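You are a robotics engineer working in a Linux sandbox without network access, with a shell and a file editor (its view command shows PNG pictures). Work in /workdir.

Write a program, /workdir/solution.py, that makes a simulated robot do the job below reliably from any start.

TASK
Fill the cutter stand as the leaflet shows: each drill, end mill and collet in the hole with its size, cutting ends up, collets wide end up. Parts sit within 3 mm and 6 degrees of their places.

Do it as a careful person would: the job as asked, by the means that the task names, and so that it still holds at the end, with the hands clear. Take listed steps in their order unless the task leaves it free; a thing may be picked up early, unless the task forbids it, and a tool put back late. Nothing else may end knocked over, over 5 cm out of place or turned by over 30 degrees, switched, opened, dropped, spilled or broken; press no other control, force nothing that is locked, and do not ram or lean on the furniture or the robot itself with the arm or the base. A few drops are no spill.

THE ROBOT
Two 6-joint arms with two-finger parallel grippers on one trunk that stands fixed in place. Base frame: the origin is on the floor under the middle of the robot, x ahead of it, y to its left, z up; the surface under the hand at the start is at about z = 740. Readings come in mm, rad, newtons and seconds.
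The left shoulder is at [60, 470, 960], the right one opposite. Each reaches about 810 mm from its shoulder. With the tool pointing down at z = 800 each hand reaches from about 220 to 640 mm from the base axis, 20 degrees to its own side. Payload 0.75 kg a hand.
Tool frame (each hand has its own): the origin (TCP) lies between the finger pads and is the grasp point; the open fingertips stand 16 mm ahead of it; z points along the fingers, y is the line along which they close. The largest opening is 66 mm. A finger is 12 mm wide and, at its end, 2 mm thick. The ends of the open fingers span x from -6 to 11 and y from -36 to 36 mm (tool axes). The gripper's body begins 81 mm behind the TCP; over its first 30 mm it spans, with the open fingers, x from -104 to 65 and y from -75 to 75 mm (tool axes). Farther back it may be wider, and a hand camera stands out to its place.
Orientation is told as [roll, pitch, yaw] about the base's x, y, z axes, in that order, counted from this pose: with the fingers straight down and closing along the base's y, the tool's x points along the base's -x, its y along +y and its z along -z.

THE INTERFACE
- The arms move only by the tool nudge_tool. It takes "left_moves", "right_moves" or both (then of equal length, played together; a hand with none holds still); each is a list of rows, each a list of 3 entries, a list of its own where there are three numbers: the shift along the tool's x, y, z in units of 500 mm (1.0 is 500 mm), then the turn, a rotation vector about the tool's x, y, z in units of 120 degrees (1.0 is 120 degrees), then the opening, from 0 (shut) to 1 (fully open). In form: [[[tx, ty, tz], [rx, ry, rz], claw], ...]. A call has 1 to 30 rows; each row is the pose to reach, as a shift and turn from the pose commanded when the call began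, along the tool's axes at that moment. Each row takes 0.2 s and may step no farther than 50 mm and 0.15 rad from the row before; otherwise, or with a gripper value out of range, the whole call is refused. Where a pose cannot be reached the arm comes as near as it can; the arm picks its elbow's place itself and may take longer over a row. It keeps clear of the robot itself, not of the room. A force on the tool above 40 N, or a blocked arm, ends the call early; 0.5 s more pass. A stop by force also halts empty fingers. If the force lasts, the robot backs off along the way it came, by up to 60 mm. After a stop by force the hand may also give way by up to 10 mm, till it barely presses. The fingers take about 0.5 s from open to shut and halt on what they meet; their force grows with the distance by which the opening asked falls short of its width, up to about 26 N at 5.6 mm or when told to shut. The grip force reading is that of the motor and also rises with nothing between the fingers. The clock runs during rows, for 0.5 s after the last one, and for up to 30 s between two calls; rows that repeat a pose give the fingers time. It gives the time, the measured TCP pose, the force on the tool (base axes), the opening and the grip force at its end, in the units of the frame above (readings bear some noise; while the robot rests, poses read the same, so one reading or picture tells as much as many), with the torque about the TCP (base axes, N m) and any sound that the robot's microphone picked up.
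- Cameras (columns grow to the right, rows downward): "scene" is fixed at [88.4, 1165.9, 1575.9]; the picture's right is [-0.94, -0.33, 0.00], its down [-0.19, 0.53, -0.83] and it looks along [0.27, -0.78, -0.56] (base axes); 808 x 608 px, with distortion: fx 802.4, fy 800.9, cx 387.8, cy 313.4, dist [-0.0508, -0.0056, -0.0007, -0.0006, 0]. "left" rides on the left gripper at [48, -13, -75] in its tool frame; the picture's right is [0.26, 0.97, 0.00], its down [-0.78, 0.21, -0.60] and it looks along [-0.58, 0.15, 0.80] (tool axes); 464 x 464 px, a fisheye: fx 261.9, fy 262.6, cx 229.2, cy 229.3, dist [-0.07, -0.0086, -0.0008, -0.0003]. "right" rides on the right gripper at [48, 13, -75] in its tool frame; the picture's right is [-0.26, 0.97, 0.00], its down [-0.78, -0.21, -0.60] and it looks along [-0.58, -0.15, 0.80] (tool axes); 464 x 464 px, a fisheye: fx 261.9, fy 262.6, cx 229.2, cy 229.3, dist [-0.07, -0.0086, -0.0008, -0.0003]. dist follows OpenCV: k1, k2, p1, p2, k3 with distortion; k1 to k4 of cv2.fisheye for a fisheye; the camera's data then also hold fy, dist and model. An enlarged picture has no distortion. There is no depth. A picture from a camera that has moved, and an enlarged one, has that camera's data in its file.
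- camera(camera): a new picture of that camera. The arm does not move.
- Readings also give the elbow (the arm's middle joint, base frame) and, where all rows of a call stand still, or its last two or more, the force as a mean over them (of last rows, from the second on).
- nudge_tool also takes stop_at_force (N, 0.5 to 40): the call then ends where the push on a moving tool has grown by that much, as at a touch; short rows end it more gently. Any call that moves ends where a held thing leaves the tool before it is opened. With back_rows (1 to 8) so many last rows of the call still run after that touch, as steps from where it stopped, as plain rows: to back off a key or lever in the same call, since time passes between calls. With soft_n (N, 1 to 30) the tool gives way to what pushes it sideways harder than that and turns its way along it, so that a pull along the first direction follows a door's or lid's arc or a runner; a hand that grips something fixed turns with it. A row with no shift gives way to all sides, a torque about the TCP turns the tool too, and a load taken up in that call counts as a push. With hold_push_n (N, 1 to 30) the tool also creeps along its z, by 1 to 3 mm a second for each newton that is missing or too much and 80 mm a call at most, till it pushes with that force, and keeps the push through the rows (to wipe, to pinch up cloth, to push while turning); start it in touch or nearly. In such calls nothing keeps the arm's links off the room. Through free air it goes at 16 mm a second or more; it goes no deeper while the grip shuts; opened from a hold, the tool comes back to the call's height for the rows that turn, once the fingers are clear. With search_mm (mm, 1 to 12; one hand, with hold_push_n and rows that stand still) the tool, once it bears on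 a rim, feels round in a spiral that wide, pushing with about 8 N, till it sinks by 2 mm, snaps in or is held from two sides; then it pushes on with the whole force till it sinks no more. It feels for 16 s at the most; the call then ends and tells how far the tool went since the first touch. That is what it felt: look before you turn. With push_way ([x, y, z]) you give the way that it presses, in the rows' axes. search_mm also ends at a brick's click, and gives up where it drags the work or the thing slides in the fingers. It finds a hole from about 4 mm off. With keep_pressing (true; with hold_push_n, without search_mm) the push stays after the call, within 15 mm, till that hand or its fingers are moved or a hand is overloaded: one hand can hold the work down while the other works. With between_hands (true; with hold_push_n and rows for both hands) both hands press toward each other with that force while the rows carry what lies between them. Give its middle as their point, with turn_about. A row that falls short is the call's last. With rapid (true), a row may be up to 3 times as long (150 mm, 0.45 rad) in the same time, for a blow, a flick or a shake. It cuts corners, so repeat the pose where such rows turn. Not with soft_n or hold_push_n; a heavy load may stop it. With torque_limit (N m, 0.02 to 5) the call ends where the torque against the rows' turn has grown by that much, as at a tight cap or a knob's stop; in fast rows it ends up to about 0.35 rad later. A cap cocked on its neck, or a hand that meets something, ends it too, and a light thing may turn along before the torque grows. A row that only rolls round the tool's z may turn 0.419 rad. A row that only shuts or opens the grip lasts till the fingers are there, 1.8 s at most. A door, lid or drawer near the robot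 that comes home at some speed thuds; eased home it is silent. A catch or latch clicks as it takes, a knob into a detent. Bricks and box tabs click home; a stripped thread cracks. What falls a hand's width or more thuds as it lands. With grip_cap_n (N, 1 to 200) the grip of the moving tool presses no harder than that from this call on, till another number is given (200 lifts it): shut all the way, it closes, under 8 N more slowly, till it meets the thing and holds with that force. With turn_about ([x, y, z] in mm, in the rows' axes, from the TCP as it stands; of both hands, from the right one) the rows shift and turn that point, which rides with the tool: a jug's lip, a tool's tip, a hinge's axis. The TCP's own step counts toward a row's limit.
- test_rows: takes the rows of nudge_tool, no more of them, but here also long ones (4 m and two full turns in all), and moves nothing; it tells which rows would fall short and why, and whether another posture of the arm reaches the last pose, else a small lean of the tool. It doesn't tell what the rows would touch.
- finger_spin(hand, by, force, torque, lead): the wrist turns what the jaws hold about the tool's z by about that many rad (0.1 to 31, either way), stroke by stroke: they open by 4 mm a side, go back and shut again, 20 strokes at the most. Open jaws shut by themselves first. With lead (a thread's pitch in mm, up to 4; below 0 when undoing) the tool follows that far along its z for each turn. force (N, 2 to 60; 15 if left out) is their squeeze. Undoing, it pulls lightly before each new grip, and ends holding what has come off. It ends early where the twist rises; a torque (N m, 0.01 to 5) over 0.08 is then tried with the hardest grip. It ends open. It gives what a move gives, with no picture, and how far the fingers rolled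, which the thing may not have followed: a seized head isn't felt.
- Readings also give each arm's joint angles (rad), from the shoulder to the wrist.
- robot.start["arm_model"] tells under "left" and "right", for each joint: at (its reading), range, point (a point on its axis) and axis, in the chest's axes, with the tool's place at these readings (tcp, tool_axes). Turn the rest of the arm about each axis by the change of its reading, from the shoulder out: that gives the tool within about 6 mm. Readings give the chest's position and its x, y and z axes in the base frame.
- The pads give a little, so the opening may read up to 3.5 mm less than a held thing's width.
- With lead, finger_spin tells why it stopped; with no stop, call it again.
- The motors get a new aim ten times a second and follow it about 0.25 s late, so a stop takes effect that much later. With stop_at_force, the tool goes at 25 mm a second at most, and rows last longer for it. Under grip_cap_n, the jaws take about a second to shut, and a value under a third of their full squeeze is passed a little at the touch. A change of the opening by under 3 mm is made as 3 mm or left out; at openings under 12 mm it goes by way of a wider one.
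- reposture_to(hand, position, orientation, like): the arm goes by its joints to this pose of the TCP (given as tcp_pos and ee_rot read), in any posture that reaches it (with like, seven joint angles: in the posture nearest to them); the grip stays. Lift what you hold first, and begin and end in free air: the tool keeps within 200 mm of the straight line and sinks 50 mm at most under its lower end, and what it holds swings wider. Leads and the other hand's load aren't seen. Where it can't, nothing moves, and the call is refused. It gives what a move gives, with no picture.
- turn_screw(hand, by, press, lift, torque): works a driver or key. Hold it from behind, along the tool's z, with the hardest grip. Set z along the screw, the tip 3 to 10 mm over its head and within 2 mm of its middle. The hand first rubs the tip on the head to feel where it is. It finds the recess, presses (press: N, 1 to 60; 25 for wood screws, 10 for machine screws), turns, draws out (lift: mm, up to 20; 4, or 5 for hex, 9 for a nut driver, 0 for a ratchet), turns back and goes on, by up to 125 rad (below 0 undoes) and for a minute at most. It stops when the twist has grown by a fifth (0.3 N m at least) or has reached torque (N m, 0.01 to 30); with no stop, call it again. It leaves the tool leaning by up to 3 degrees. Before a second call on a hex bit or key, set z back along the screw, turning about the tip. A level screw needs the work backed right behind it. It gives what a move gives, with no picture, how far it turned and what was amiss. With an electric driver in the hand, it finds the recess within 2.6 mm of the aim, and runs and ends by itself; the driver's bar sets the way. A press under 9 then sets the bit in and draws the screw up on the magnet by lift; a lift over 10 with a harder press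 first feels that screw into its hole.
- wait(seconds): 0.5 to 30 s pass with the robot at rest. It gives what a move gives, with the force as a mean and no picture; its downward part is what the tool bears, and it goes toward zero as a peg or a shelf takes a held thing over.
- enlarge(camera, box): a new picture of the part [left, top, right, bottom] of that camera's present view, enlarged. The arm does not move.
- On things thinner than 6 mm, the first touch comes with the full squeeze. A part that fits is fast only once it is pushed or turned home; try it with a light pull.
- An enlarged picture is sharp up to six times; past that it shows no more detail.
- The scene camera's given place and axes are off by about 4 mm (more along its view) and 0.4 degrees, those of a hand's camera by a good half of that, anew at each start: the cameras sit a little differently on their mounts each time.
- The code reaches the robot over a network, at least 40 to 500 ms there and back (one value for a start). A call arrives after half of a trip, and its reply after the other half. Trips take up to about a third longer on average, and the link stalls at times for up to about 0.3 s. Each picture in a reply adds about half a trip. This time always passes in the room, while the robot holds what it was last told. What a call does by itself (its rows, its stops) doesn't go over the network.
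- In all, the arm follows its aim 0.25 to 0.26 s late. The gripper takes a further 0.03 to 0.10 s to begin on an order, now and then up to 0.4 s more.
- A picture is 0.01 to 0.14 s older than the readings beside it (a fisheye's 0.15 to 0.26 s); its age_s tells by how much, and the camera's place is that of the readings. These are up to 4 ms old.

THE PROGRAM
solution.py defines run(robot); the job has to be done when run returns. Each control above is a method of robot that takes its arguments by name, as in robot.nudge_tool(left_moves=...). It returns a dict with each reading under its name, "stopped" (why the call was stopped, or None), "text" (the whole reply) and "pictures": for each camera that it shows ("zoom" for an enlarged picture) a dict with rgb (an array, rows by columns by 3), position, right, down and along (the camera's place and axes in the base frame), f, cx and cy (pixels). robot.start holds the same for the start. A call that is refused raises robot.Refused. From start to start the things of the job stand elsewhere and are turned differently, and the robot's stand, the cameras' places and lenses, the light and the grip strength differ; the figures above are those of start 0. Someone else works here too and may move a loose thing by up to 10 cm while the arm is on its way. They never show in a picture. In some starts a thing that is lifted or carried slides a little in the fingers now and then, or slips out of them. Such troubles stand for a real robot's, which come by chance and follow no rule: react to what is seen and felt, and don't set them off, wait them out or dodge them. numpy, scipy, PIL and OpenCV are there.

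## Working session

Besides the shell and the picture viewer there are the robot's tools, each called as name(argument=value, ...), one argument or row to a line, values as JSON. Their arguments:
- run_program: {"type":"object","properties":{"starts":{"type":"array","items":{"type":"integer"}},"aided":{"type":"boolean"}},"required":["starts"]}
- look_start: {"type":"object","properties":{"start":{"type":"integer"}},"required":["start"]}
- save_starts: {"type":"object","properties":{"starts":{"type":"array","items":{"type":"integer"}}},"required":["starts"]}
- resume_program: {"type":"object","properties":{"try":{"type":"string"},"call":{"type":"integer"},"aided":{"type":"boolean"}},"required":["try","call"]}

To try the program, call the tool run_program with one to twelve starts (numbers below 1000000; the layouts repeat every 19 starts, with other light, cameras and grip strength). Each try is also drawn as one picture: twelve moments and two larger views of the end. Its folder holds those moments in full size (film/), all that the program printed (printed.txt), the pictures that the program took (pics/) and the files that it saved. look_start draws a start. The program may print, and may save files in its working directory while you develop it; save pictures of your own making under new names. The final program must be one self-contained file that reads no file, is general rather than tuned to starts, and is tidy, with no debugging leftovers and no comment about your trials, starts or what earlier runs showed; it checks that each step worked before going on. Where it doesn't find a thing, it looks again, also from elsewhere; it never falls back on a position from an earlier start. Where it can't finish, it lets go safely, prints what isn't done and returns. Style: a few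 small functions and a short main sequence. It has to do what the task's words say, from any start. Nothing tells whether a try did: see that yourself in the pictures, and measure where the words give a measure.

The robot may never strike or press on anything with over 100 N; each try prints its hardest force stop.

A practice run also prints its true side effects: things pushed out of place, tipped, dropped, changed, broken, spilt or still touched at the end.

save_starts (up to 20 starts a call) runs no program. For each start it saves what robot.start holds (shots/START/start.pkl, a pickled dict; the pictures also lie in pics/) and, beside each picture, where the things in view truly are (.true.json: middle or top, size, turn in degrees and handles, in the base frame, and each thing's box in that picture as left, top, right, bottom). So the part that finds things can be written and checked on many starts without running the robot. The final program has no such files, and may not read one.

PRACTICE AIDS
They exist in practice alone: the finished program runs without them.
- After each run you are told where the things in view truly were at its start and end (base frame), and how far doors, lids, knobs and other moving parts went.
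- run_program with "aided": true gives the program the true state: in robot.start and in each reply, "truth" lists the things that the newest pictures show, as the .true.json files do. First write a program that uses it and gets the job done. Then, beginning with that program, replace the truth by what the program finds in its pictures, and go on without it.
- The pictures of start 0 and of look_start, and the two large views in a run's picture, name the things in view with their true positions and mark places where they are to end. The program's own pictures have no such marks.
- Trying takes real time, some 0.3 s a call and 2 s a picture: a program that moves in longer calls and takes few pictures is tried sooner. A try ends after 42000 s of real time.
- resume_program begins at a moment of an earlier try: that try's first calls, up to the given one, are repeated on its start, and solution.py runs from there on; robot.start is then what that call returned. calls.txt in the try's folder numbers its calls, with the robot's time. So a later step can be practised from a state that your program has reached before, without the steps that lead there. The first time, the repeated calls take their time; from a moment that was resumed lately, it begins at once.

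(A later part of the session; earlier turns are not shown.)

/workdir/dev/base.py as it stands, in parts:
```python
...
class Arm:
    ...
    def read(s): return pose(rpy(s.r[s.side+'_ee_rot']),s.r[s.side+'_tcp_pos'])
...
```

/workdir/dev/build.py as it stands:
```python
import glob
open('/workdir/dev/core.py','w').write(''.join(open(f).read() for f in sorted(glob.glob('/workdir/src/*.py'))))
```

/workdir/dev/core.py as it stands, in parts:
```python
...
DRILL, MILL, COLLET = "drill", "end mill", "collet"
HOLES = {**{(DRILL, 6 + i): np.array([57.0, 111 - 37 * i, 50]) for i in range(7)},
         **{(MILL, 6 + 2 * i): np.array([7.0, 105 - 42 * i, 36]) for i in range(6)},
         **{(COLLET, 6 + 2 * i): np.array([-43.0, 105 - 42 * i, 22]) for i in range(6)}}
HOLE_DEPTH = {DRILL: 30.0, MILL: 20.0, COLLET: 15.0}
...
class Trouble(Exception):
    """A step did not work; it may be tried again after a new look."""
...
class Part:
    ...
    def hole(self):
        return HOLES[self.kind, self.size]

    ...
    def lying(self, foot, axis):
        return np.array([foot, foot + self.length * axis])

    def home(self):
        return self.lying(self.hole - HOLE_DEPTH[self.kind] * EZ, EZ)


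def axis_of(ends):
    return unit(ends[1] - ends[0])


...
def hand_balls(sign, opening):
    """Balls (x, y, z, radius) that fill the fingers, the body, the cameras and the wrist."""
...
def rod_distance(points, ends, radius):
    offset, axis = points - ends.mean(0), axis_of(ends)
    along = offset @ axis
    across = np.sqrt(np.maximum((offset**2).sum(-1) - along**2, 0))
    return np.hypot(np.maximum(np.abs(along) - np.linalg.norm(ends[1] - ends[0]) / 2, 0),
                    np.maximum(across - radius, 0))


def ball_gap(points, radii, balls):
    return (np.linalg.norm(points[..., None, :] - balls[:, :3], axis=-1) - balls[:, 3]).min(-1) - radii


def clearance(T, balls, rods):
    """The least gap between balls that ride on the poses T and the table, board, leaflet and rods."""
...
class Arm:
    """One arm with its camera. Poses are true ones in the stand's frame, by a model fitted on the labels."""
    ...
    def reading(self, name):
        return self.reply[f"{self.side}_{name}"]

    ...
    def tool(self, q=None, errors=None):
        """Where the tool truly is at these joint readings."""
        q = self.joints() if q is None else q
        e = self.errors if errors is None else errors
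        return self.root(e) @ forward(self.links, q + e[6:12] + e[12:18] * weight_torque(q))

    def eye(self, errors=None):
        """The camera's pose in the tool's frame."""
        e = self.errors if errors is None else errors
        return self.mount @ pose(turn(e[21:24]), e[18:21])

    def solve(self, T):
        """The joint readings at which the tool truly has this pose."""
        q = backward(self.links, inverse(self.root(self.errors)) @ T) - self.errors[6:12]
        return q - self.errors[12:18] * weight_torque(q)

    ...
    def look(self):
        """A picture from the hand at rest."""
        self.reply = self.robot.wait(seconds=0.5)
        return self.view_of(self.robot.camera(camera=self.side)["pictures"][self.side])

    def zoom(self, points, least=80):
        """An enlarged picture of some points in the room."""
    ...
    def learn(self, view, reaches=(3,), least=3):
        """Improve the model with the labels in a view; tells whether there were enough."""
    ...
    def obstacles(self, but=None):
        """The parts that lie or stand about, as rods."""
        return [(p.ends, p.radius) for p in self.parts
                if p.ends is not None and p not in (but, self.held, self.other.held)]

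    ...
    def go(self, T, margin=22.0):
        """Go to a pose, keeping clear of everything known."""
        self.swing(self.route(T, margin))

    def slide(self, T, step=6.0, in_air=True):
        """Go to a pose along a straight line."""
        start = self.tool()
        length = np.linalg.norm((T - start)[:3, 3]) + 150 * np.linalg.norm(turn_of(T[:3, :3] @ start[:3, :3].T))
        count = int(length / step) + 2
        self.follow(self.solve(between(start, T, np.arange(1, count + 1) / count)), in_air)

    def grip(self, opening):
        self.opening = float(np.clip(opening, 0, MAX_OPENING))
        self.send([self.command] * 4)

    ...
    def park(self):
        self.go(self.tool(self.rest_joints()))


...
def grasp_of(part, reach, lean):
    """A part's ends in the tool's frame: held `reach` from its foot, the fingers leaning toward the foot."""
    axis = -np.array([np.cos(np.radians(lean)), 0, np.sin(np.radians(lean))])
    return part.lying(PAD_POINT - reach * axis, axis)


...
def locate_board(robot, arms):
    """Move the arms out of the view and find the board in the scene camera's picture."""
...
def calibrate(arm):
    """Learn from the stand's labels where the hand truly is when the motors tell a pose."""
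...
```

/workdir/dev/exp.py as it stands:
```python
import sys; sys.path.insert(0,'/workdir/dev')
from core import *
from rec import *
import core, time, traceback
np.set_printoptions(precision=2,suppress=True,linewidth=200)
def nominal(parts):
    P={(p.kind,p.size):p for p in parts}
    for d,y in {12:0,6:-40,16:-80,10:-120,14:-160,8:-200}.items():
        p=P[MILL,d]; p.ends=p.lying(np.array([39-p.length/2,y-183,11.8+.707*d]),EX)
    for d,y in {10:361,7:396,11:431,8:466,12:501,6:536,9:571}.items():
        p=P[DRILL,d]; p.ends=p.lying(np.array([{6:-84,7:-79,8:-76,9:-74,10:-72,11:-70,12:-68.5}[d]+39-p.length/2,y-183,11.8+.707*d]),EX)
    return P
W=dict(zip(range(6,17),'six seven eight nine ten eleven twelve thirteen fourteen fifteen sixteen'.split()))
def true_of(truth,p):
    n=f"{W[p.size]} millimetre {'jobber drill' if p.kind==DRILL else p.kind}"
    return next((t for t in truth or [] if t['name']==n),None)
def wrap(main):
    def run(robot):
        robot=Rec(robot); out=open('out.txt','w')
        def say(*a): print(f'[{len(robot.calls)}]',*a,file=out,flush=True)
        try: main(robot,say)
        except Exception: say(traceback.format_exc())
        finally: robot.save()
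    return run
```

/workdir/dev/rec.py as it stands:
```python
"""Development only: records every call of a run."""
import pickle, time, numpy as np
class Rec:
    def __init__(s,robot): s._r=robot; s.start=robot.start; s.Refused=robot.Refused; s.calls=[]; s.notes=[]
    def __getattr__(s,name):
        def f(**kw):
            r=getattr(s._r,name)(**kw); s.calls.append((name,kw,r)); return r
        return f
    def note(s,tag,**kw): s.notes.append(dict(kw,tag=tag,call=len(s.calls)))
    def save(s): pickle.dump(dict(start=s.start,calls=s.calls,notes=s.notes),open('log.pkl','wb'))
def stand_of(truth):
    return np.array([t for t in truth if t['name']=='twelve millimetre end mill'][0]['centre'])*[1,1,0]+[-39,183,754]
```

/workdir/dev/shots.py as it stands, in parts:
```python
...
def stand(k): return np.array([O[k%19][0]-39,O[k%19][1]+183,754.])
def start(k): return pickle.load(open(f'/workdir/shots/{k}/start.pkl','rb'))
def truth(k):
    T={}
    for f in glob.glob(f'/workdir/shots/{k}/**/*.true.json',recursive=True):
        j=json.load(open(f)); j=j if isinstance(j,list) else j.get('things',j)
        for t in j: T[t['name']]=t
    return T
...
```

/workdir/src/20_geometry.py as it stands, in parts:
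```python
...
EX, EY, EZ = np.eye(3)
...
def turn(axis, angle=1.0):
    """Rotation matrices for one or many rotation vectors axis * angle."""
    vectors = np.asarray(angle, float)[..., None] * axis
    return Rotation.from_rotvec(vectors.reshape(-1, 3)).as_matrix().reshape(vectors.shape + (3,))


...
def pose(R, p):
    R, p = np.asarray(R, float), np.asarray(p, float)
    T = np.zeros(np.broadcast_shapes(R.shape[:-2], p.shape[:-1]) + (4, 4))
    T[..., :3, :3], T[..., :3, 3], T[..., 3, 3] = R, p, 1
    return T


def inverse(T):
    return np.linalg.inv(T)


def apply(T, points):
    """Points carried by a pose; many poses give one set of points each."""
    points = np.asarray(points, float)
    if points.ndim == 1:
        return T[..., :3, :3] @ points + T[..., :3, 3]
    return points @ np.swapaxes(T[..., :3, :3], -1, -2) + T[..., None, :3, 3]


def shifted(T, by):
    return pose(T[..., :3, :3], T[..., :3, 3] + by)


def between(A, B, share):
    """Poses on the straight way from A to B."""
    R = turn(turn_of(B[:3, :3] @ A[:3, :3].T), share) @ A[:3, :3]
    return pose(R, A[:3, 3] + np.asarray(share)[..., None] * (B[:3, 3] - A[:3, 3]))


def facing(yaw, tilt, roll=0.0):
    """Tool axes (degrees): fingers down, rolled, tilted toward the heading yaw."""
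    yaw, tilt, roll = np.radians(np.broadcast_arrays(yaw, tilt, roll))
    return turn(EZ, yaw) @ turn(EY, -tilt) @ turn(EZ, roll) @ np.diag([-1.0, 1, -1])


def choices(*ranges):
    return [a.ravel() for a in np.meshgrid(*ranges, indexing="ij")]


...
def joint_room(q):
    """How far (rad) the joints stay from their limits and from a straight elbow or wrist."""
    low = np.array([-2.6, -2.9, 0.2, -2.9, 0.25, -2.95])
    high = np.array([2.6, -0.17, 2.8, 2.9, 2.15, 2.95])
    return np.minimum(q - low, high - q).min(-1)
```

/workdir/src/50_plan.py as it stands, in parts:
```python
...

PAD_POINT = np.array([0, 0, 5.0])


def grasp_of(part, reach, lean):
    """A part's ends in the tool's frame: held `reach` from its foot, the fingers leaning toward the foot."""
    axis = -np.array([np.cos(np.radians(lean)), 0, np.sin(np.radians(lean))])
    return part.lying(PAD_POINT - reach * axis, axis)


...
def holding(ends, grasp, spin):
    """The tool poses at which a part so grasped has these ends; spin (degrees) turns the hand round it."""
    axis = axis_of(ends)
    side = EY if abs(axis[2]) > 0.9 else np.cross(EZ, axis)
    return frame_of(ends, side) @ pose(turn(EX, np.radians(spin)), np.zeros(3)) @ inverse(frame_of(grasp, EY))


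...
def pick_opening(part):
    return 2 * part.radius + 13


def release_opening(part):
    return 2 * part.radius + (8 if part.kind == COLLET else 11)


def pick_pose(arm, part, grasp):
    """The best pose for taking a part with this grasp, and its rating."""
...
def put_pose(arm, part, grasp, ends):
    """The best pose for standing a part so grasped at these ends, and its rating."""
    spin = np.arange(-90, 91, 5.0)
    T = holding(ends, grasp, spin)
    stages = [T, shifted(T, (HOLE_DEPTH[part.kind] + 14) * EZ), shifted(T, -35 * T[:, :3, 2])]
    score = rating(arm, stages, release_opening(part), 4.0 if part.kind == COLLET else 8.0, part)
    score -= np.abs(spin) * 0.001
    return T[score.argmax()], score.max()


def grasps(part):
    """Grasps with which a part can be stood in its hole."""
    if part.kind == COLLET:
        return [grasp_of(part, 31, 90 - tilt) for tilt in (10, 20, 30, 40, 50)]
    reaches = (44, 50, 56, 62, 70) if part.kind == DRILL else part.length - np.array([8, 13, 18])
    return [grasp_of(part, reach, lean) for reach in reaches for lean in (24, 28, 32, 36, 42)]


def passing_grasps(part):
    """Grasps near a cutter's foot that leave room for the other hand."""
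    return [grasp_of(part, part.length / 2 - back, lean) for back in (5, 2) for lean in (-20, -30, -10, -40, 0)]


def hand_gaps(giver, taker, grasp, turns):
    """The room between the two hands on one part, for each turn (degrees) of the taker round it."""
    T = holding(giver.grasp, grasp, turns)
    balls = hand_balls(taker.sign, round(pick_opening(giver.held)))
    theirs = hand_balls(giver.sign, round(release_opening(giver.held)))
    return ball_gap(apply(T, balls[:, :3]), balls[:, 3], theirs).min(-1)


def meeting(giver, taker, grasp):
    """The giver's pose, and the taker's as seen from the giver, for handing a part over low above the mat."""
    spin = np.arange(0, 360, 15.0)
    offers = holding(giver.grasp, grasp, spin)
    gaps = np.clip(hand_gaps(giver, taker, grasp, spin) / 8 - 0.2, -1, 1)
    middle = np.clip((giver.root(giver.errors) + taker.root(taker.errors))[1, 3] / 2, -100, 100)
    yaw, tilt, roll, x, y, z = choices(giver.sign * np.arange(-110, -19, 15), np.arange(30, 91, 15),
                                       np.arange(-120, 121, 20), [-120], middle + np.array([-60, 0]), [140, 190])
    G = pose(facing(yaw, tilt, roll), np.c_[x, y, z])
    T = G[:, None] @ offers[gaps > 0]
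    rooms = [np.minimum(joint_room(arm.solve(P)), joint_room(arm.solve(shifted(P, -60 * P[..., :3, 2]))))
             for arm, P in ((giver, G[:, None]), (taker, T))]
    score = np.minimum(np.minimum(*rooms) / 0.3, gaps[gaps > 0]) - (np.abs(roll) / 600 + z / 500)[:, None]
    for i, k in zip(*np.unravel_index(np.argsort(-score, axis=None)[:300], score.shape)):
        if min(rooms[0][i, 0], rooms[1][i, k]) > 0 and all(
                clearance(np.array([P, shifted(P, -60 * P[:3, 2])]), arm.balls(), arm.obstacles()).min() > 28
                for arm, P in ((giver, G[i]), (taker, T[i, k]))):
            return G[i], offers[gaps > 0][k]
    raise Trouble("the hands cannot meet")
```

```bash
cd /workdir && python3 - <<'E'
s=open('src/50_plan.py').read()
s=s.replace('''    T = holding(giver.grasp, grasp, turns)
    balls = hand_balls(taker.sign, round(pick_opening(giver.held)))
    theirs = hand_balls(giver.sign, round(release_opening(giver.held)))
    return ball_gap(apply(T, balls[:, :3]), balls[:, 3], theirs).min(-1)
''','''    T = holding(giver.grasp, grasp, turns)
    balls = hand_balls(taker.sign, round(pick_opening(giver.held)))
    theirs = hand_balls(giver.sign, round(release_opening(giver.held)))
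    stages = T, drawn_back(T, 20), shifted(T, 20 * EZ)
    return np.min([ball_gap(apply(P, balls[:, :3]), balls[:, 3], theirs).min(-1) for P in stages], axis=0)
''')
s=s.replace("shifted(P, -60 * P[..., :3, 2])","drawn_back(P, 60)").replace("shifted(P, -60 * P[:3, 2])","drawn_back(P, 60)").replace("shifted(T, -35 * T[:, :3, 2])","drawn_back(T, 35)")
open('src/50_plan.py','w').write(s)
s=open('src/20_geometry.py').read()
s=s.replace('''def between(''','''def drawn_back(T, by):
    return shifted(T, -by * T[..., :3, 2])


def between(''')
open('src/20_geometry.py','w').write(s)
E
cat > src/60_steps.py <<'E'


# ---------------------------------------------------------------- handling a part

def close_on(arm, part):
    """Shut the fingers on a part and check by their gap that they have it."""
    arm.grip(0)
    if not fits_gap(arm, part):
        gap = arm.reading("finger_gap")
        arm.grip(pick_opening(part))
        arm.slide(drawn_back(arm.tool(), 40))
        raise Trouble(f"the fingers shut to {gap} mm on the {part}")
    arm.held, arm.grasp = part, apply(inverse(arm.tool()), part.ends) * [1, 0, 1]


def fits_gap(arm, part):
    return abs(arm.reading("finger_gap") + 1.3 - 2 * part.radius) < (3.0 if part.kind == COLLET else 0.7)


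def let_go(arm, back=35):
    """Open the fingers and draw them off the part."""
    part, arm.held = arm.held, None
    arm.grip(release_opening(part))
    arm.slide(drawn_back(arm.tool(), back))


def take(arm, part, grasp):
    """Pick a part up from where it lies or stands."""
    arm.grip(pick_opening(part))
    arm.go(shifted(pick_pose(arm, part, grasp)[0], 35 * EZ))
    check_place(arm, part)
    T = pick_pose(arm, part, grasp)[0]
    arm.slide(shifted(T, 12 * EZ))
    arm.slide(T, 4)
    close_on(arm, part)
    arm.slide(shifted(T, 40 * EZ), in_air=False)


def hand_over(giver, taker):
    part = giver.held
    turns = np.arange(0, 360, 30.0)
    grasp = max(grasps(part), key=lambda g: min(put_pose(taker, part, g, part.home())[1],
                                                hand_gaps(giver, taker, g, turns).max() / 8))
    G, offer = meeting(giver, taker, grasp)
    giver.go(G)
    check_grasp(giver)
    part.ends = apply(giver.tool(), giver.grasp)
    T = giver.tool() @ offer
    taker.grip(pick_opening(part))
    taker.go(drawn_back(T, 45))
    check_place(taker, part)
    taker.slide(drawn_back(T, 15))
    taker.slide(T, 4)
    close_on(taker, part)
    let_go(giver, 55)
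    giver.park()


def enter_hole(arm, H, aside):
    """Lower the held part's foot a little way into its hole; tells whether it went in."""
    part = arm.held
    depth = HOLE_DEPTH[part.kind]
    arm.slide(shifted(H, (depth + 6) * EZ + aside), 3)
    arm.slide(shifted(H, (depth - 8) * EZ + aside), 2.5, in_air=False)
    if apply(arm.tool(), arm.grasp[0])[2] < part.hole[2] - 4:
        return True
    arm.slide(shifted(H, (depth + 10) * EZ + aside), 4, in_air=False)
    return False


def insert(arm):
    """Stand the held part in its hole."""
    part = arm.held
    for attempt in range(8):
        H = put_pose(arm, part, arm.grasp, part.home())[0]
        arm.go(shifted(H, (HOLE_DEPTH[part.kind] + 12) * EZ))
        check_grasp(arm)
        H = put_pose(arm, part, arm.grasp, part.home())[0]
        if enter_hole(arm, H, np.zeros(3)):
            arm.slide(shifted(H, 3 * EZ), 4, in_air=False)
            part.ends = part.home()
            let_go(arm)
            check_place(arm, part)
            part.seated = True
            return
    raise Trouble(f"the {part} does not go into its hole")


def set_down(arm, ends):
    part = arm.held
    T = put_pose(arm, part, arm.grasp, ends)[0]
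    arm.go(shifted(T, 25 * EZ))
    check_grasp(arm)
    T = put_pose(arm, part, arm.grasp, ends)[0]
    arm.slide(shifted(T, -1.5 * EZ), 3, in_air=False)
    part.ends = ends
    let_go(arm)


def relay_spot(giver, taker, part, grasp):
    """Where on the bare mat one hand can best stand a collet for the other."""
    def worth(ends):
        moved = Part(part.kind, part.size, ends)
        room = min([rod_distance(ends.mean(0), *rod) for rod in giver.obstacles(part)] + [99])
        return min(put_pose(giver, part, grasp, ends)[1], room / 45,
                   max(pick_pose(taker, moved, g)[1] for g in grasps(part)))

    spots = [part.lying(np.array([x, y, 0.0]), EZ) for x in (-120, -150) for y in range(-150, 121, 45)]
    return max(spots, key=worth)


def place(arms, part):
    """Bring a part into its hole, by one hand where it can, else by both."""
    options = [(min(pick_pose(arm, part, g)[1], put_pose(arm, part, g, part.home())[1]), arm, g)
               for arm in arms for g in grasps(part)]
    score, arm, grasp = max(options, key=lambda o: o[0])
    if score < 0.3:
        passing = grasps(part) if part.kind == COLLET else passing_grasps(part)
        options = [(pick_pose(arm, part, g)[1], arm, g) for arm in arms for g in passing
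                   if max(put_pose(arm.other, part, g, part.home())[1] for g in grasps(part)) > 0]
        _, arm, grasp = max(options, key=lambda o: o[0])
    arm.other.park()
    take(arm, part, grasp)
    if score >= 0.3:
        insert(arm)
    elif part.kind == COLLET:
        set_down(arm, relay_spot(arm, arm.other, part, grasp))
        place(arms, part)
    else:
        hand_over(arm, arm.other)
        insert(arm.other)
E
python3 dev/build.py
cat > dev/t13.py <<'E'
from shots import *
import time
np.set_printoptions(precision=2,suppress=True,linewidth=200)
W=dict(zip(range(6,17),'six seven eight nine ten eleven twelve thirteen fourteen fifteen sixteen'.split()))
for k in range(19):
    L,R=AR=arms(k); P=L.P; T=truth(k); S=stand(k); row=[]
    for d in range(6,17,2):
        t=T.get(W[d]+' millimetre collet')
        if t: P[COLLET,d].ends=P[COLLET,d].lying((np.array(t['centre'])-S)*[1,1,0],EZ)
    for key in [(DRILL,d) for d in (9,8,7,6,12,11,10)]+[(MILL,d) for d in range(16,5,-2)]+[(COLLET,d) for d in range(6,17,2)]:
        p=P[key]
        if p.ends is None: row.append('?'); continue
        o=[(min(pick_pose(a,p,g)[1],put_pose(a,p,g,p.home())[1]),a.side[0]) for a in AR for g in grasps(p)]; s,a=max(o)
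        if s<.3:
            ps=grasps(p) if p.kind==COLLET else passing_grasps(p)
            pk=[max(pick_pose(a,p,g)[1] for g in ps) for a in AR]; pt=[max(put_pose(a,p,g,p.home())[1] for g in grasps(p)) for a in AR]
            row.append('[%.1f %.1f>%.1f %.1f]'%(*np.maximum(pk,-1),*np.maximum(pt,-1)))
        else: row.append(a+'%.1f'%s)
        p.ends=p.home()
    print(k,S[:2],' '.join(row[:7]),'|',' '.join(row[7:13]),'|',' '.join(row[13:]),flush=True)
E
cd dev && time python3 t13.py
```

```text
0 [509. 130.] l1.1 l1.1 l1.1 l1.1 l1.1 l1.1 l1.1 | [-1.0 0.8>1.1 1.1] [-1.0 0.7>1.1 0.6] [-0.2 0.0>1.1 0.1] [-1.0 0.4>1.1 -0.1] [-1.0 0.4>1.1 -1.0] [-0.9 -0.0>1.1 -1.0] | l1.1 [-1.0 1.1>0.9 -1.0] l0.9 [-1.0 1.1>0.9 0.1] r0.6 r0.9
1 [459.  30.] l1.1 l1.1 l1.1 l1.1 l1.0 l1.0 l1.1 | [-1.0 0.8>1.1 1.1] r0.6 [-1.0 0.3>1.1 1.1] [-1.0 0.4>1.1 1.0] [-1.0 0.4>1.1 0.7] [-1.0 0.2>1.1 0.4] | [-1.0 1.1>1.1 -0.1] r0.6 r0.9 r0.9 r0.9 r0.9
2 [409. 180.] l1.1 l1.1 l1.1 l1.1 l1.1 l1.1 l1.1 | [-0.2 0.8>1.1 1.1] r0.4 [0.0 0.3>1.1 0.1] [-0.5 0.4>1.1 -0.1] [-1.0 0.4>1.1 -1.0] [-0.1 0.2>1.1 -1.0] | l0.5 l0.9 l0.9 [-1.0 1.1>0.9 -0.0] l0.9 r0.9
3 [459.  30.] l1.1 l1.1 l1.1 l1.1 l1.0 l1.0 l1.1 | [-1.0 0.8>1.1 1.1] r0.6 [-1.0 0.3>1.1 1.1] [-1.0 0.4>1.1 1.0] [-1.0 0.4>1.1 0.7] [-1.0 0.2>1.1 0.4] | [-1.0 1.1>1.1 -0.1] r0.6 r0.9 r0.9 r0.9 r0.9
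4 [409.  80.] l1.1 l1.1 l1.1 l1.1 l1.1 l1.1 l1.1 | r0.9 r0.6 [-0.2 0.3>1.1 1.1] [-1.0 0.4>1.1 0.7] [-1.0 0.4>1.1 0.4] [-0.5 0.2>1.1 -0.1] | [-1.0 1.1>1.1 -0.1] [-1.0 1.1>0.9 0.1] [-0.2 -0.0>0.9 0.7] r0.9 r0.9 r0.9
5 [509.  80.] l1.1 l1.1 l1.1 l1.1 l1.0 l1.1 l1.1 | [-1.0 0.8>1.1 1.1] [-1.0 0.7>1.1 1.0] [-1.0 0.3>1.1 0.7] [-1.0 0.4>1.1 0.2] [-1.0 0.4>1.1 -0.1] [-1.0 0.2>1.1 -1.0] | [-1.0 1.1>1.1 -1.0] [-1.0 1.1>0.9 -0.1] l0.9 r0.7 r0.9 r0.9
6 [409. 130.] l1.1 l1.1 l1.1 l1.1 l1.1 l1.1 l1.1 | r0.6 r0.6 [-0.1 0.3>1.1 0.7] [-1.0 0.4>1.1 0.1] [-1.0 0.4>1.1 -0.0] [-0.2 0.2>1.1 -1.0] | l0.5 [-1.0 1.1>0.9 -0.1] l0.9 l0.9 r0.9 r0.9
7 [509.  30.] l1.1 l1.1 l1.1 l1.1 l0.5 l0.9 l0.8 | [-1.0 0.8>1.0 1.1] [-1.0 0.7>1.1 1.1] [-1.0 0.3>1.1 1.1] [-1.0 0.4>1.1 0.8] [-1.0 0.4>1.1 0.4] [-1.0 0.2>1.1 -0.0] | [-1.0 1.1>1.1 -0.1] [-1.0 1.1>0.9 0.2] r0.8 r0.9 r0.9 r0.9
8 [459. -20.] l1.1 l1.1 l1.1 l1.1 l0.3 l0.9 l0.7 | [-1.0 0.8>1.0 1.1] r0.6 [-1.0 0.3>1.1 1.1] [-1.0 0.4>1.1 1.1] [-1.0 0.4>1.1 1.1] [-1.0 0.2>1.1 1.0] | r0.7 r0.9 r0.9 r0.9 [-1.0 0.1>0.2 0.9] r0.9
9 [409.  30.] l1.1 l1.1 l1.1 l1.1 l1.0 l1.1 l1.1 | r0.9 r0.6 [-0.9 0.3>1.1 1.1] [-1.0 0.4>1.1 1.1] [-1.0 0.4>1.1 0.9] [-1.0 0.2>1.1 0.6] | [-1.0 1.1>1.1 0.2] r0.8 r0.9 r0.9 r0.9 r0.9
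10 [509.  30.] l1.1 l1.1 l1.1 l1.1 l0.5 l0.9 l0.8 | [-1.0 0.8>1.0 1.1] [-1.0 0.7>1.1 1.1] [-1.0 0.3>1.1 1.1] [-1.0 0.4>1.1 0.8] [-1.0 0.4>1.1 0.4] [-1.0 0.2>1.1 -0.0] | [-1.0 1.1>1.1 -0.1] [-1.0 1.1>0.9 0.2] l0.9 r0.9 r0.9 r0.9
11 [459.  80.] l1.1 l1.1 l1.1 l1.1 l1.1 l1.1 l1.1 | [-1.0 0.8>1.1 1.1] r0.5 [-0.3 0.3>1.1 1.0] [-1.0 0.4>1.1 0.5] [-1.0 0.4>1.1 0.2] [-1.0 0.2>1.1 -0.3] | [-1.0 1.1>1.1 -0.1] [-1.0 1.1>0.9 -0.1] l0.9 r0.9 r0.9 r0.9
12 [459. 130.] l1.1 l1.1 l1.1 l1.1 l1.1 l1.1 l1.1 | [-1.0 0.8>1.1 1.1] [-1.0 0.7>1.1 0.8] [-0.1 0.3>1.1 0.5] [-1.0 0.4>1.1 -0.0] [-1.0 0.4>1.1 -0.4] [-0.2 0.2>1.1 -1.0] | [-0.5 1.1>1.1 -1.0] l0.7 [-1.0 1.1>0.9 -0.3] r0.4 r0.9 r0.9
13 [459. 130.] l1.1 l1.1 l1.1 l1.1 l1.1 l1.1 l1.1 | [-1.0 0.8>1.1 1.1] [-1.0 0.7>1.1 0.8] [-0.1 0.3>1.1 0.5] [-1.0 0.4>1.1 -0.0] [-1.0 0.4>1.1 -0.4] [-0.2 0.2>1.1 -1.0] | [0.3 1.1>1.1 -1.0] l0.4 l0.9 r0.4 r0.9 r0.9
14 [559. 130.] l1.1 l1.1 l1.1 l1.0 l1.0 l1.1 l1.1 | [-1.0 0.7>1.1 1.0] [-1.0 0.6>1.1 0.2] [-0.9 -0.1>1.1 -0.1] [-1.0 0.4>1.1 -1.0] [-1.0 0.4>1.1 -1.0] [-1.0 -0.1>1.1 -1.0] | [-1.0 1.1>1.1 -1.0] [-0.5 1.1>0.9 -1.0] l0.9 [-1.0 1.1>0.9 -0.0] l0.7 r0.8
15 [459.  80.] l1.1 l1.1 l1.1 l1.1 l1.1 l1.1 l1.1 | [-1.0 0.8>1.1 1.1] r0.5 [-0.3 0.3>1.1 1.0] [-1.0 0.4>1.1 0.5] [-1.0 0.4>1.1 0.2] [-1.0 0.2>1.1 -0.3] | [-0.9 1.1>1.1 -0.1] [-1.0 1.1>0.9 -0.1] r0.4 r0.9 r0.9 r0.9
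16 [509.  30.] l1.1 l1.1 l1.1 l1.1 l0.5 l0.9 l0.8 | [-1.0 0.8>1.0 1.1] [-1.0 0.7>1.1 1.1] [-1.0 0.3>1.1 1.1] [-1.0 0.4>1.1 0.8] [-1.0 0.4>1.1 0.4] [-1.0 0.2>1.1 -0.1] | [-1.0 1.1>1.1 -0.1] [-1.0 1.1>0.9 0.2] r0.8 r0.9 r0.9 r0.9
17 [459. -20.] l1.1 l1.1 l1.1 l1.1 l0.3 l0.9 l0.7 | r0.6 r0.6 [-1.0 0.3>1.1 1.1] [-1.0 0.4>1.1 1.1] [-1.0 0.4>1.1 1.1] [-1.0 0.2>1.1 1.0] | r0.7 r0.9 r0.9 r0.9 r0.9 r0.9
18 [509.  80.] l1.1 l1.1 l1.1 l1.1 l1.0 l1.1 l1.1 | [-1.0 0.8>1.1 1.1] [-1.0 0.7>1.1 1.0] [-1.0 0.3>1.1 0.7] [-1.0 0.4>1.1 0.2] [-1.0 0.4>1.1 -0.1] [-1.0 0.2>1.1 -1.0] | [-1.0 1.1>1.1 -1.0] [-1.0 1.1>0.9 -0.1] l0.9 r0.7 r0.9 r0.9
real	2m31.761s
user	2m28.492s
sys	0m3.336s
```

```bash
cd /workdir/dev && cat > t14.py <<'E'
from shots import *
np.set_printoptions(precision=2,suppress=True,linewidth=200)
for k in (14,0,9):
    L,R=AR=arms(k); P=L.P
    for d in range(6,13): P[DRILL,d].ends=P[DRILL,d].home()
    for d in (16,14): P[MILL,d].ends=P[MILL,d].home()
    for d in (12,6):
        p=P[MILL,d]; print('start',k,p)
        for lean in (10,0,-10,-20,-30,-40):
            g=grasp_of(p,p.length/2-2,lean); spin=np.arange(-30,31,10.); T=holding(p.ends,g,spin)
            st=[T,shifted(T,15*EZ),shifted(T,40*EZ)]
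            jr=np.min([joint_room(R.solve(t)) for t in st],0); b=hand_balls(-1,d+13)
            print(lean,'room',jr,'wood',np.min([clearance(t,b,[]) for t in st],0),'rods',np.min([clearance(t,b,R.obstacles(p)) for t in st],0)[2:6],R.solve(T[3]))
E
python3 t14.py
```

```text
start 14 12 mm end mill
10 room [-0.2 -0.2 -0.2 -0.2 -0.2 -0.2 -0.2] wood [-14.    -7.19   2.29   2.78   2.28   1.9    1.39] rods [-13.7  -10.89   2.28   1.9 ] [ 0.63 -0.02  0.    0.1   1.73  0.64]
0 room [-0.2 -0.2 -0.2 -0.2 -0.2 -0.2 -0.2] wood [-14.    -5.46   2.2    2.65   2.18   0.79  -0.59] rods [-10.42  -8.6    2.18   0.79] [ 0.66 -0.03  0.    0.    1.6   0.66]
-10 room [-0.2  -0.2  -0.2  -0.2  -0.2  -0.2   0.02] wood [-13.58  -4.75   1.34   2.45   0.94  -0.09  -2.68] rods [-14.    -6.62   0.94  -0.09] [ 0.69 -0.02  0.   -0.11  1.46  0.7 ]
-20 room [-0.2  -0.2  -0.2  -0.2  -0.1   0.09  0.16] wood [-14.    -5.3    0.24   1.95  -0.17  -1.94  -4.5 ] rods [-14.    -6.13  -0.17  -1.94] [ 0.73 -0.01  0.   -0.24  1.32  0.76]
-30 room [-0.22 -0.2  -0.2  -0.07  0.1   0.18  0.09] wood [-9.53 -5.23 -0.58  0.74 -0.97 -3.77 -5.62] rods [-14.    -2.57  -0.97  -3.77] [ 0.77 -0.1   0.24 -0.4   1.08  0.89]
-40 room [-0.25 -0.23 -0.1   0.06  0.15  0.14 -0.08] wood [-8.45 -3.73 -0.92 -0.29 -2.16 -5.6  -7.06] rods [-11.61  -3.48  -2.16  -5.6 ] [ 0.8  -0.23  0.57 -0.68  0.83  1.17]
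start 14 6 mm end mill
10 room [-0.2 -0.2 -0.2 -0.2 -0.2 -0.2 -0.2] wood [-1.42  1.54  1.78  2.28  1.78  1.54 -0.32] rods [1.78 2.28 1.78 1.54] [ 0.58 -0.02  0.    0.1   1.73  0.59]
0 room [-0.2  -0.2  -0.2  -0.2  -0.2  -0.2  -0.08] wood [-1.1  -0.29  0.72  1.54  0.72 -0.29 -1.1 ] rods [ 0.72  1.54  0.72 -0.29] [ 0.61 -0.02  0.    0.    1.59  0.61]
-10 room [-0.2  -0.2  -0.2  -0.2  -0.2   0.07  0.14] wood [-3.6  -2.43 -0.09  0.37 -0.09 -2.43 -3.6 ] rods [-0.09  0.37 -0.09 -2.43] [ 0.65 -0.02  0.   -0.11  1.45  0.65]
-20 room [-0.21 -0.2  -0.2  -0.02  0.13  0.2   0.24] wood [-5.38 -4.47 -2.05 -0.58 -2.05 -4.47 -5.38] rods [-2.05 -0.58 -2.05 -4.47] [ 0.68 -0.15  0.29 -0.24  1.16  0.75]
-30 room [-0.23 -0.21 -0.01  0.13  0.21  0.18  0.01] wood [-7.09 -5.62 -3.96 -1.07 -3.96 -5.62 -7.09] rods [-3.96 -1.07 -3.96 -5.62] [ 0.72 -0.3   0.64 -0.45  0.86  0.95]
-40 room [-0.26 -0.03  0.1   0.18  0.23  0.03 -0.17] wood [-7.09 -6.25 -5.62 -3.   -5.62 -6.25 -7.09] rods [-5.62 -3.   -5.62 -6.25] [ 0.75 -0.35  0.84 -0.76  0.69  1.25]
start 0 12 mm end mill
10 room [-0.2 -0.2 -0.2 -0.2 -0.2 -0.2 -0.2] wood [-14.    -7.19   2.29   2.78   2.28   1.9    1.39] rods [-13.7  -10.89   2.28   1.9 ] [ 0.67 -0.02  0.    0.11  1.73  0.68]
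0 room [-0.2  -0.2  -0.2  -0.2  -0.2   0.01  0.11] wood [-14.    -5.46   2.2    2.65   2.18   0.79  -0.59] rods [-10.42  -8.6    2.18   0.79] [ 0.71 -0.03  0.    0.    1.6   0.71]
-10 room [-0.2  -0.2  -0.2  -0.2   0.07  0.18  0.24] wood [-13.58  -4.75   1.34   2.45   0.94  -0.09  -2.68] rods [-14.    -6.62   0.94  -0.09] [ 0.75 -0.03  0.   -0.12  1.47  0.75]
-20 room [-0.2  -0.2  -0.2   0.08  0.2   0.27  0.19] wood [-14.    -5.3    0.24   1.95  -0.17  -1.94  -4.5 ] rods [-14.    -6.13  -0.17  -1.94] [ 0.79 -0.25  0.47 -0.27  1.11  0.88]
-30 room [-0.22 -0.2   0.04  0.17  0.26  0.16 -0.05] wood [-9.53 -5.23 -0.58  0.74 -0.97 -3.77 -5.62] rods [-14.    -2.57  -0.97  -3.77] [ 0.83 -0.34  0.72 -0.5   0.88  1.09]
-40 room [-0.25 -0.01  0.12  0.21  0.28  0.09 -0.08] wood [-8.45 -3.73 -0.92 -0.29 -2.16 -5.6  -7.06] rods [-11.61  -3.48  -2.16  -5.6 ] [ 0.87 -0.38  0.88 -0.8   0.75  1.38]
start 0 6 mm end mill
10 room [-0.2  -0.2  -0.2  -0.2  -0.2  -0.2   0.03] wood [-1.42  1.54  1.78  2.28  1.78  1.54 -0.32] rods [1.78 2.28 1.78 1.54] [ 0.63 -0.02  0.    0.1   1.73  0.64]
0 room [-0.2  -0.2  -0.2  -0.2   0.05  0.15  0.2 ] wood [-1.1  -0.29  0.72  1.54  0.72 -0.29 -1.1 ] rods [ 0.72  1.54  0.72 -0.29] [ 0.66 -0.02  0.    0.    1.59  0.66]
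-10 room [-0.2  -0.2  -0.2   0.09  0.21  0.27  0.31] wood [-3.6  -2.43 -0.09  0.37 -0.09 -2.43 -3.6 ] rods [-0.09  0.37 -0.09 -2.43] [ 0.7  -0.26  0.49 -0.12  1.21  0.73]
-20 room [-0.21 -0.2   0.09  0.22  0.3   0.27  0.14] wood [-5.38 -4.47 -2.05 -0.58 -2.05 -4.47 -5.38] rods [-2.05 -0.58 -2.05 -4.47] [ 0.74 -0.39  0.77 -0.29  0.94  0.88]
-30 room [-0.16  0.07  0.19  0.28  0.28  0.06 -0.13] wood [-7.09 -5.62 -3.96 -1.07 -3.96 -5.62 -7.09] rods [-3.96 -1.07 -3.96 -5.62] [ 0.78 -0.45  0.96 -0.54  0.75  1.12]
-40 room [ 0.03  0.14  0.23  0.3   0.19  0.01 -0.13] wood [-7.09 -6.25 -5.62 -3.   -5.62 -6.25 -7.09] rods [-5.62 -3.   -5.62 -6.25] [ 0.82 -0.47  1.09 -0.9   0.64  1.47]
start 9 12 mm end mill
10 room [0.01 0.17 0.28 0.37 0.43 0.46 0.47] wood [-14.    -7.19   2.29   2.78   2.28   1.9    1.39] rods [-13.7  -10.89   2.28   1.9 ] [ 0.64 -0.54  1.03  0.11  1.22  0.6 ]
0 room [0.16 0.28 0.38 0.46 0.52 0.47 0.42] wood [-14.    -5.46   2.2    2.65   2.18   0.79  -0.59] rods [-10.42  -8.6    2.18   0.79] [ 0.69 -0.63  1.2   0.    1.    0.69]
-10 room [0.26 0.37 0.46 0.53 0.36 0.22 0.17] wood [-13.58  -4.75   1.34   2.45   0.94  -0.09  -2.68] rods [-14.    -6.62   0.94  -0.09] [ 0.74 -0.7   1.35 -0.16  0.8   0.84]
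-20 room [ 0.32  0.42  0.51  0.38  0.16 -0.03 -0.06] wood [-14.    -5.3    0.24   1.95  -0.17  -1.94  -4.5 ] rods [-14.    -6.13  -0.17  -1.94] [ 0.79 -0.75  1.48 -0.42  0.63  1.11]
-30 room [ 0.37  0.46  0.49  0.28  0.07 -0.13 -0.18] wood [-9.53 -5.23 -0.58  0.74 -0.97 -3.77 -5.62] rods [-14.    -2.57  -0.97  -3.77] [ 0.84 -0.76  1.58 -0.82  0.53  1.52]
-40 room [ 0.39  0.47  0.47  0.3   0.16 -0.04  0.06] wood [-8.45 -3.73 -0.92 -0.29 -2.16 -5.6  -7.06] rods [-11.61  -3.48  -2.16  -5.6 ] [ 0.89 -0.75  1.67 -1.28  0.55  2.  ]
start 9 6 mm end mill
10 room [0.16 0.28 0.36 0.43 0.48 0.5  0.5 ] wood [-1.42  1.54  1.78  2.28  1.78  1.54 -0.32] rods [1.78 2.28 1.78 1.54] [ 0.58 -0.6   1.17  0.1   1.15  0.53]
0 room [0.27 0.37 0.46 0.52 0.54 0.44 0.43] wood [-1.1  -0.29  0.72  1.54  0.72 -0.29 -1.1 ] rods [ 0.72  1.54  0.72 -0.29] [ 0.62 -0.69  1.34  0.    0.93  0.62]
-10 room [0.35 0.44 0.53 0.47 0.3  0.19 0.19] wood [-3.6  -2.43 -0.09  0.37 -0.09 -2.43 -3.6 ] rods [-0.09  0.37 -0.09 -2.43] [ 0.67 -0.76  1.48 -0.16  0.72  0.79]
-20 room [ 0.41  0.49  0.5   0.29  0.09 -0.07 -0.01] wood [-5.38 -4.47 -2.05 -0.58 -2.05 -4.47 -5.38] rods [-2.05 -0.58 -2.05 -4.47] [ 0.72 -0.8   1.61 -0.45  0.54  1.08]
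-30 room [ 0.44  0.52  0.41  0.2  -0.01 -0.18 -0.1 ] wood [-7.09 -5.62 -3.96 -1.07 -3.96 -5.62 -7.09] rods [-3.96 -1.07 -3.96 -5.62] [ 0.77 -0.81  1.71 -0.93  0.45  1.59]
-40 room [ 0.45  0.52  0.4   0.25  0.11 -0.18 -0.03] wood [-7.09 -6.25 -5.62 -3.   -5.62 -6.25 -7.09] rods [-5.62 -3.   -5.62 -6.25] [ 0.83 -0.8   1.8  -1.47  0.5   2.15]
```

```bash
cd /workdir && python3 - <<'E'
s=open('src/50_plan.py').read()
s=s.replace('''PAD_POINT = np.array([0, 0, 5.0])


def grasp_of(part, reach, lean):
    """A part's ends in the tool's frame: held `reach` from its foot, the fingers leaning toward the foot."""
    axis = -np.array([np.cos(np.radians(lean)), 0, np.sin(np.radians(lean))])
    return part.lying(PAD_POINT - reach * axis, axis)
''','''def grasp_of(part, reach, lean, ahead=5.0):
    """A part's ends in the tool's frame: held `reach` from its foot, the fingers leaning toward the foot."""
    axis = -np.array([np.cos(np.radians(lean)), 0, np.sin(np.radians(lean))])
    return part.lying(ahead * EZ - reach * axis, axis)
''')
s=s.replace('''    return [grasp_of(part, part.length / 2 - back, lean) for back in (5, 2) for lean in (-20, -30, -10, -40, 0)]
''','''    return [grasp_of(part, part.length / 2 + along, lean, 8.0)
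            for along in (-3, -1, 1, 3) for lean in (0, -10, -20, -30)]
''')
open('src/50_plan.py','w').write(s)
E
python3 dev/build.py; cd dev; cat > t14.py <<'E'
from shots import *
np.set_printoptions(precision=2,suppress=True,linewidth=200)
for k in (14,0,9):
    L,R=AR=arms(k); P=L.P
    for d in range(6,13): P[DRILL,d].ends=P[DRILL,d].home()
    for d in (16,14,12,10,8,6):
        p=P[MILL,d]; gs=passing_grasps(p); s=np.array([pick_pose(R,p,g)[1] for g in gs]); R.held=p; hg=[]
        for g in gs:
            R.grasp=g; hg.append(max(hand_gaps(R,L,t,np.arange(0,360,30.)).max() for t in grasps(p)[:3]))
        R.held=None
        print(k,p,s,np.round(hg)); p.ends=p.home()
E
python3 t14.py
```

```text
14 16 mm end mill [-0.04  0.39  0.79  0.65  0.15  0.57  0.88  1.    0.13  0.73  1.01  1.04 -0.09  0.59  0.66  0.54] [22. 26. 28. 28. 21. 24. 26. 26. 19. 22. 24. 24. 17. 20. 23. 23.]
14 14 mm end mill [0.48 0.63 0.58 0.36 0.71 1.05 0.95 0.77 0.78 1.06 1.06 0.99 0.59 0.81 0.65 0.46] [20. 23. 25. 25. 18. 21. 23. 23. 16. 19. 21. 21. 15. 18. 20. 20.]
14 12 mm end mill [-1.   -0.28 -0.29 -0.07 -1.   -0.37 -0.15  0.15 -1.   -0.2   0.03  0.15 -1.   -0.22  0.26  0.38] [18. 21. 23. 22. 16. 19. 21. 21. 15. 17. 19. 19. 13. 15. 17. 17.]
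14 10 mm end mill [ 0.12  0.29  0.1  -0.03  0.31  0.71  0.58  0.22  0.41  0.87  0.96  0.53  0.17  0.67  0.65  0.46] [13. 15. 17. 17. 11. 14. 15. 15. 10. 12. 14. 14.  8. 10. 12. 12.]
14 8 mm end mill [ 0.32  0.12 -0.02 -0.26  0.8   0.62  0.35 -0.09  0.91  1.05  0.7   0.28  0.56  0.71  0.65  0.46] [ 9. 11. 13. 13.  7. 10. 11. 11.  5.  8.  9. 10.  3.  7.  8.  8.]
14 6 mm end mill [-0.53 -0.63 -0.23 -0.64 -0.65 -0.15 -0.08 -0.11 -0.82  0.    0.27  0.09 -1.    0.18  0.39  0.44] [6. 8. 9. 9. 5. 6. 8. 8. 3. 5. 6. 7. 1. 4. 5. 6.]
0 16 mm end mill [0.6  0.8  0.79 0.65 0.94 1.06 1.06 1.   0.93 1.06 1.06 1.04 0.68 0.89 0.66 0.54] [22. 26. 28. 28. 21. 24. 26. 26. 19. 22. 24. 24. 17. 20. 23. 23.]
0 14 mm end mill [0.66 0.63 0.58 0.36 1.05 1.05 0.95 0.77 1.07 1.06 1.06 0.99 0.89 0.81 0.65 0.46] [20. 23. 25. 25. 18. 21. 23. 23. 16. 19. 21. 21. 15. 18. 20. 20.]
0 12 mm end mill [-0.02  0.03  0.05 -0.07  0.18  0.33  0.54  0.15  0.25  0.58  0.71  0.46 -0.07  0.52  0.61  0.42] [18. 21. 23. 22. 16. 19. 21. 21. 15. 17. 19. 19. 13. 15. 17. 17.]
0 10 mm end mill [ 0.47  0.29  0.1  -0.03  0.96  0.74  0.58  0.22  1.03  1.06  0.96  0.53  0.73  0.72  0.65  0.46] [13. 15. 17. 17. 11. 14. 15. 15. 10. 12. 14. 14.  8. 10. 12. 12.]
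0 8 mm end mill [ 0.32  0.12 -0.02 -0.27  0.8   0.62  0.35 -0.09  1.05  1.05  0.7   0.28  0.56  0.71  0.65  0.46] [ 9. 11. 13. 13.  7. 10. 11. 11.  5.  8.  9. 10.  3.  7.  8.  8.]
0 6 mm end mill [ 0.    0.04 -0.23 -0.24  0.25  0.5   0.06 -0.29  0.41  0.68  0.47  0.09  0.    0.55  0.65  0.44] [6. 8. 9. 9. 5. 6. 8. 8. 3. 5. 6. 7. 1. 4. 5. 6.]
9 16 mm end mill [0.74 0.8  0.79 0.65 1.06 1.06 1.06 0.74 1.07 1.07 1.06 0.95 1.   0.89 0.66 0.54] [22. 26. 28. 28. 21. 24. 26. 26. 19. 22. 24. 24. 17. 20. 23. 23.]
9 14 mm end mill [0.66 0.63 0.55 0.07 1.05 1.05 0.68 0.46 1.07 1.06 1.01 0.5  0.89 0.81 0.61 0.42] [20. 23. 25. 25. 18. 21. 23. 23. 16. 19. 21. 21. 15. 18. 20. 20.]
9 12 mm end mill [ 0.23  0.16  0.05 -0.07  0.71  0.53  0.54  0.15  0.96  0.97  0.9   0.46  0.47  0.63  0.61  0.42] [18. 21. 23. 22. 16. 19. 21. 21. 15. 17. 19. 19. 13. 15. 17. 17.]
9 10 mm end mill [ 0.47  0.29  0.1  -0.03  0.96  0.74  0.58  0.22  1.06  1.06  0.86  0.35  0.73  0.72  0.65  0.42] [13. 15. 17. 17. 11. 14. 15. 15. 10. 12. 14. 14.  8. 10. 12. 12.]
9 8 mm end mill [ 0.32  0.12 -0.02 -0.28  0.8   0.62  0.22 -0.29  1.05  1.05  0.44  0.05  0.56  0.71  0.61  0.15] [ 9. 11. 13. 13.  7. 10. 11. 11.  5.  8.  9. 10.  3.  7.  8.  8.]
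9 6 mm end mill [ 0.19  0.04 -0.15 -0.11  0.7   0.5   0.06 -0.12  0.96  0.9   0.47  0.09  0.45  0.65  0.65  0.44] [6. 8. 9. 9. 5. 6. 8. 8. 3. 5. 6. 7. 1. 4. 5. 6.]
```

```bash
cd /workdir && df -h . | tail -1 && sed -i 's/part.length - np.array(\[8, 13, 18\])/part.length - np.array([7, 12, 18])/' src/50_plan.py && python3 dev/build.py && cat > dev/exp_all.py <<'E'
import sys; sys.path.insert(0,'/workdir/dev')
from exp import *
def main(robot,say):
    parts=[Part(*k) for k in HOLES]; L,R=arms=[Arm(robot,s,parts) for s in('left','right')]; L.other,R.other=R,L
    S=stand_of(robot.start['truth']); locate_board(robot,arms); P=nominal(parts)
    def truth(p):
        for c in robot.calls[::-1][:3]:
            t=true_of(c[2].get('truth'),p)
            if t: return t
    def from_truth(p,t):
        c=np.array(t['centre'])-S
        if t['tilt']<8: p.ends=p.lying(c-p.length/2*EZ,EZ)
        else:
            ax=turn(EZ,np.radians(t['yaw']+90))@np.array([np.sin(np.radians(t['tilt'])),0,np.cos(np.radians(t['tilt']))]); p.ends=p.lying(c-p.length/2*ax,ax)
    for p in parts:
        t=true_of(robot.start['truth'],p)
        if t and p.kind==COLLET: from_truth(p,t)
    def snap(arm,tag,p,pts=None,**kw):
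        v=arm.look(); t=truth(p) if p else None; tr=robot.calls[-1][2].get('truth'); z=arm.zoom(pts) if pts is not None else None
        robot.note(tag,side=arm.side,part=p and (p.kind,p.size),pic=v.lens,zoom=z and z.lens,place=v.place,zplace=z and z.place,eye=arm.eye(),grasp=arm.grasp if arm.held else None,
                   ends=None if p is None else p.ends,true=t,truth=tr,S=S,opening=arm.reading('finger_gap'),**kw)
        return v,t
    for A in arms:
        calibrate(A); say('cal',A.side,len(A.sightings),A.errors[18:21])
        for x,y in ([(-60,230),(-60,350)] if A is L else [(-110,-120),(-110,-230),(-110,-340),(20,-220),(20,-340),(40,-60)]):
            R_=facing(*choices([0,-30,30,-60,60],[0,15,30,45],[0])); T=pose(R_,np.array([x,y,0])-R_@[0.05,0,1]/np.abs((R_@[0.05,0,1])[:,2:])*130)
            sc=np.minimum(joint_room(A.solve(T)),.25)+R_[:,2,2]*-.3+(clearance(T,A.balls(),A.obstacles())>30); A.go(T[sc.argmax()]); snap(A,'survey',None)
            for p in parts:
                t=truth(p)
                if t and p.kind==COLLET: from_truth(p,t)
        A.park()
    def ball(e,r): return np.array([q+s*v*(r+4) for q in e for s in(-1,1) for v in np.eye(3)])
    def check_place(arm,p):
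        tag='offer' if arm.other.held is p else 'done' if np.allclose(p.ends,p.home()) else 'pre'
        v,t=snap(arm,tag,p,ball(p.ends,p.radius) if p.kind==COLLET or tag=='offer' else None)
        if t is None: say(' ',tag,p,'no truth'); return
        d=np.array(t['centre'])-S-p.ends.mean(0); say(' ',tag,arm.side[0],p,d,t['tilt'],'MOVED %s'%t if np.linalg.norm(d)>4 else '')
        if tag=='pre' and np.linalg.norm(d)>2.5:
            from_truth(p,t); raise Trouble('moved')
    def check_grasp(arm):
        p=arm.held; e=apply(arm.tool(),arm.grasp)
        v,t=snap(arm,'held',p,ball([e[0],e[0]+min(30,p.length)*axis_of(e)],p.radius)); n=arm.learn(v,(3,),2); gap=arm.reading('finger_gap')
        if not fits_gap(arm,p): say('  LOST',p,gap,t); arm.held=None; raise Trouble('lost')
        if t is None: say('  held',p,'no truth'); return
        T=arm.tool(); e=apply(T,arm.grasp); d=np.array(t['centre'])-S-e.mean(0); dt=t['tilt']-np.degrees(np.arccos(axis_of(e)[2]))
        say('  held',arm.side[0],p,'tool',d@T[:3,:3],'dtilt %.1f'%dt,'gap',gap,'labels',n,'SLID' if np.linalg.norm(d)>2.5 or abs(dt)>2.5 else '')
        if np.linalg.norm(d)>1.8: arm.grasp=arm.grasp+(d@T[:3,:3])*[1,0,1]
    core.check_place,core.check_grasp=check_place,check_grasp
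    eh=core.enter_hole
    def enter_hole(arm,H,aside):
        ok=eh(arm,H,aside); say('   enter',ok,apply(arm.tool(),arm.grasp[0])-arm.held.hole); return ok
    core.enter_hole=enter_hole
    for key in [(DRILL,d) for d in (9,8,7,6,12,11,10)]+[(MILL,d) for d in range(16,5,-2)]+[(COLLET,d) for d in range(6,17,2)]:
        p=P[key]
        for attempt in range(3):
            try:
                if p.ends is not None: place(arms,p)
                break
            except Trouble as e:
                say('TROUBLE',p,e,robot.calls[-1][2]['text'][-300:] if 'stopped' in str(e) else '')
                if str(e)=='moved': continue
                try:
                    for A in arms:
                        snap(A,'trouble',p)
                        A.slide(shifted(A.tool(),25*EZ),in_air=False)
                        if A.held and not fits_gap(A,p): A.held=None
                    pic=robot.camera(camera='scene'); t=true_of(pic.get('truth'),p); say('  now',t); robot.note('scene',pic=pic['pictures']['scene'],true=t)
                    if any(A.held for A in arms):
                        A=next(A for A in arms if A.held); insert(A); break
                    if t is None: p.ends=None
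                    else: from_truth(p,t)
                    if t is not None and p.kind!=COLLET and abs(t['tilt']-90)>3: break
                except Trouble as e: say('AGAIN',e); return
    for A in arms: A.park()
run=wrap(main)
E
cp dev/exp_all.py solution.py
```

```text
/dev/vda        252G  1.9G   80G   3% /
```

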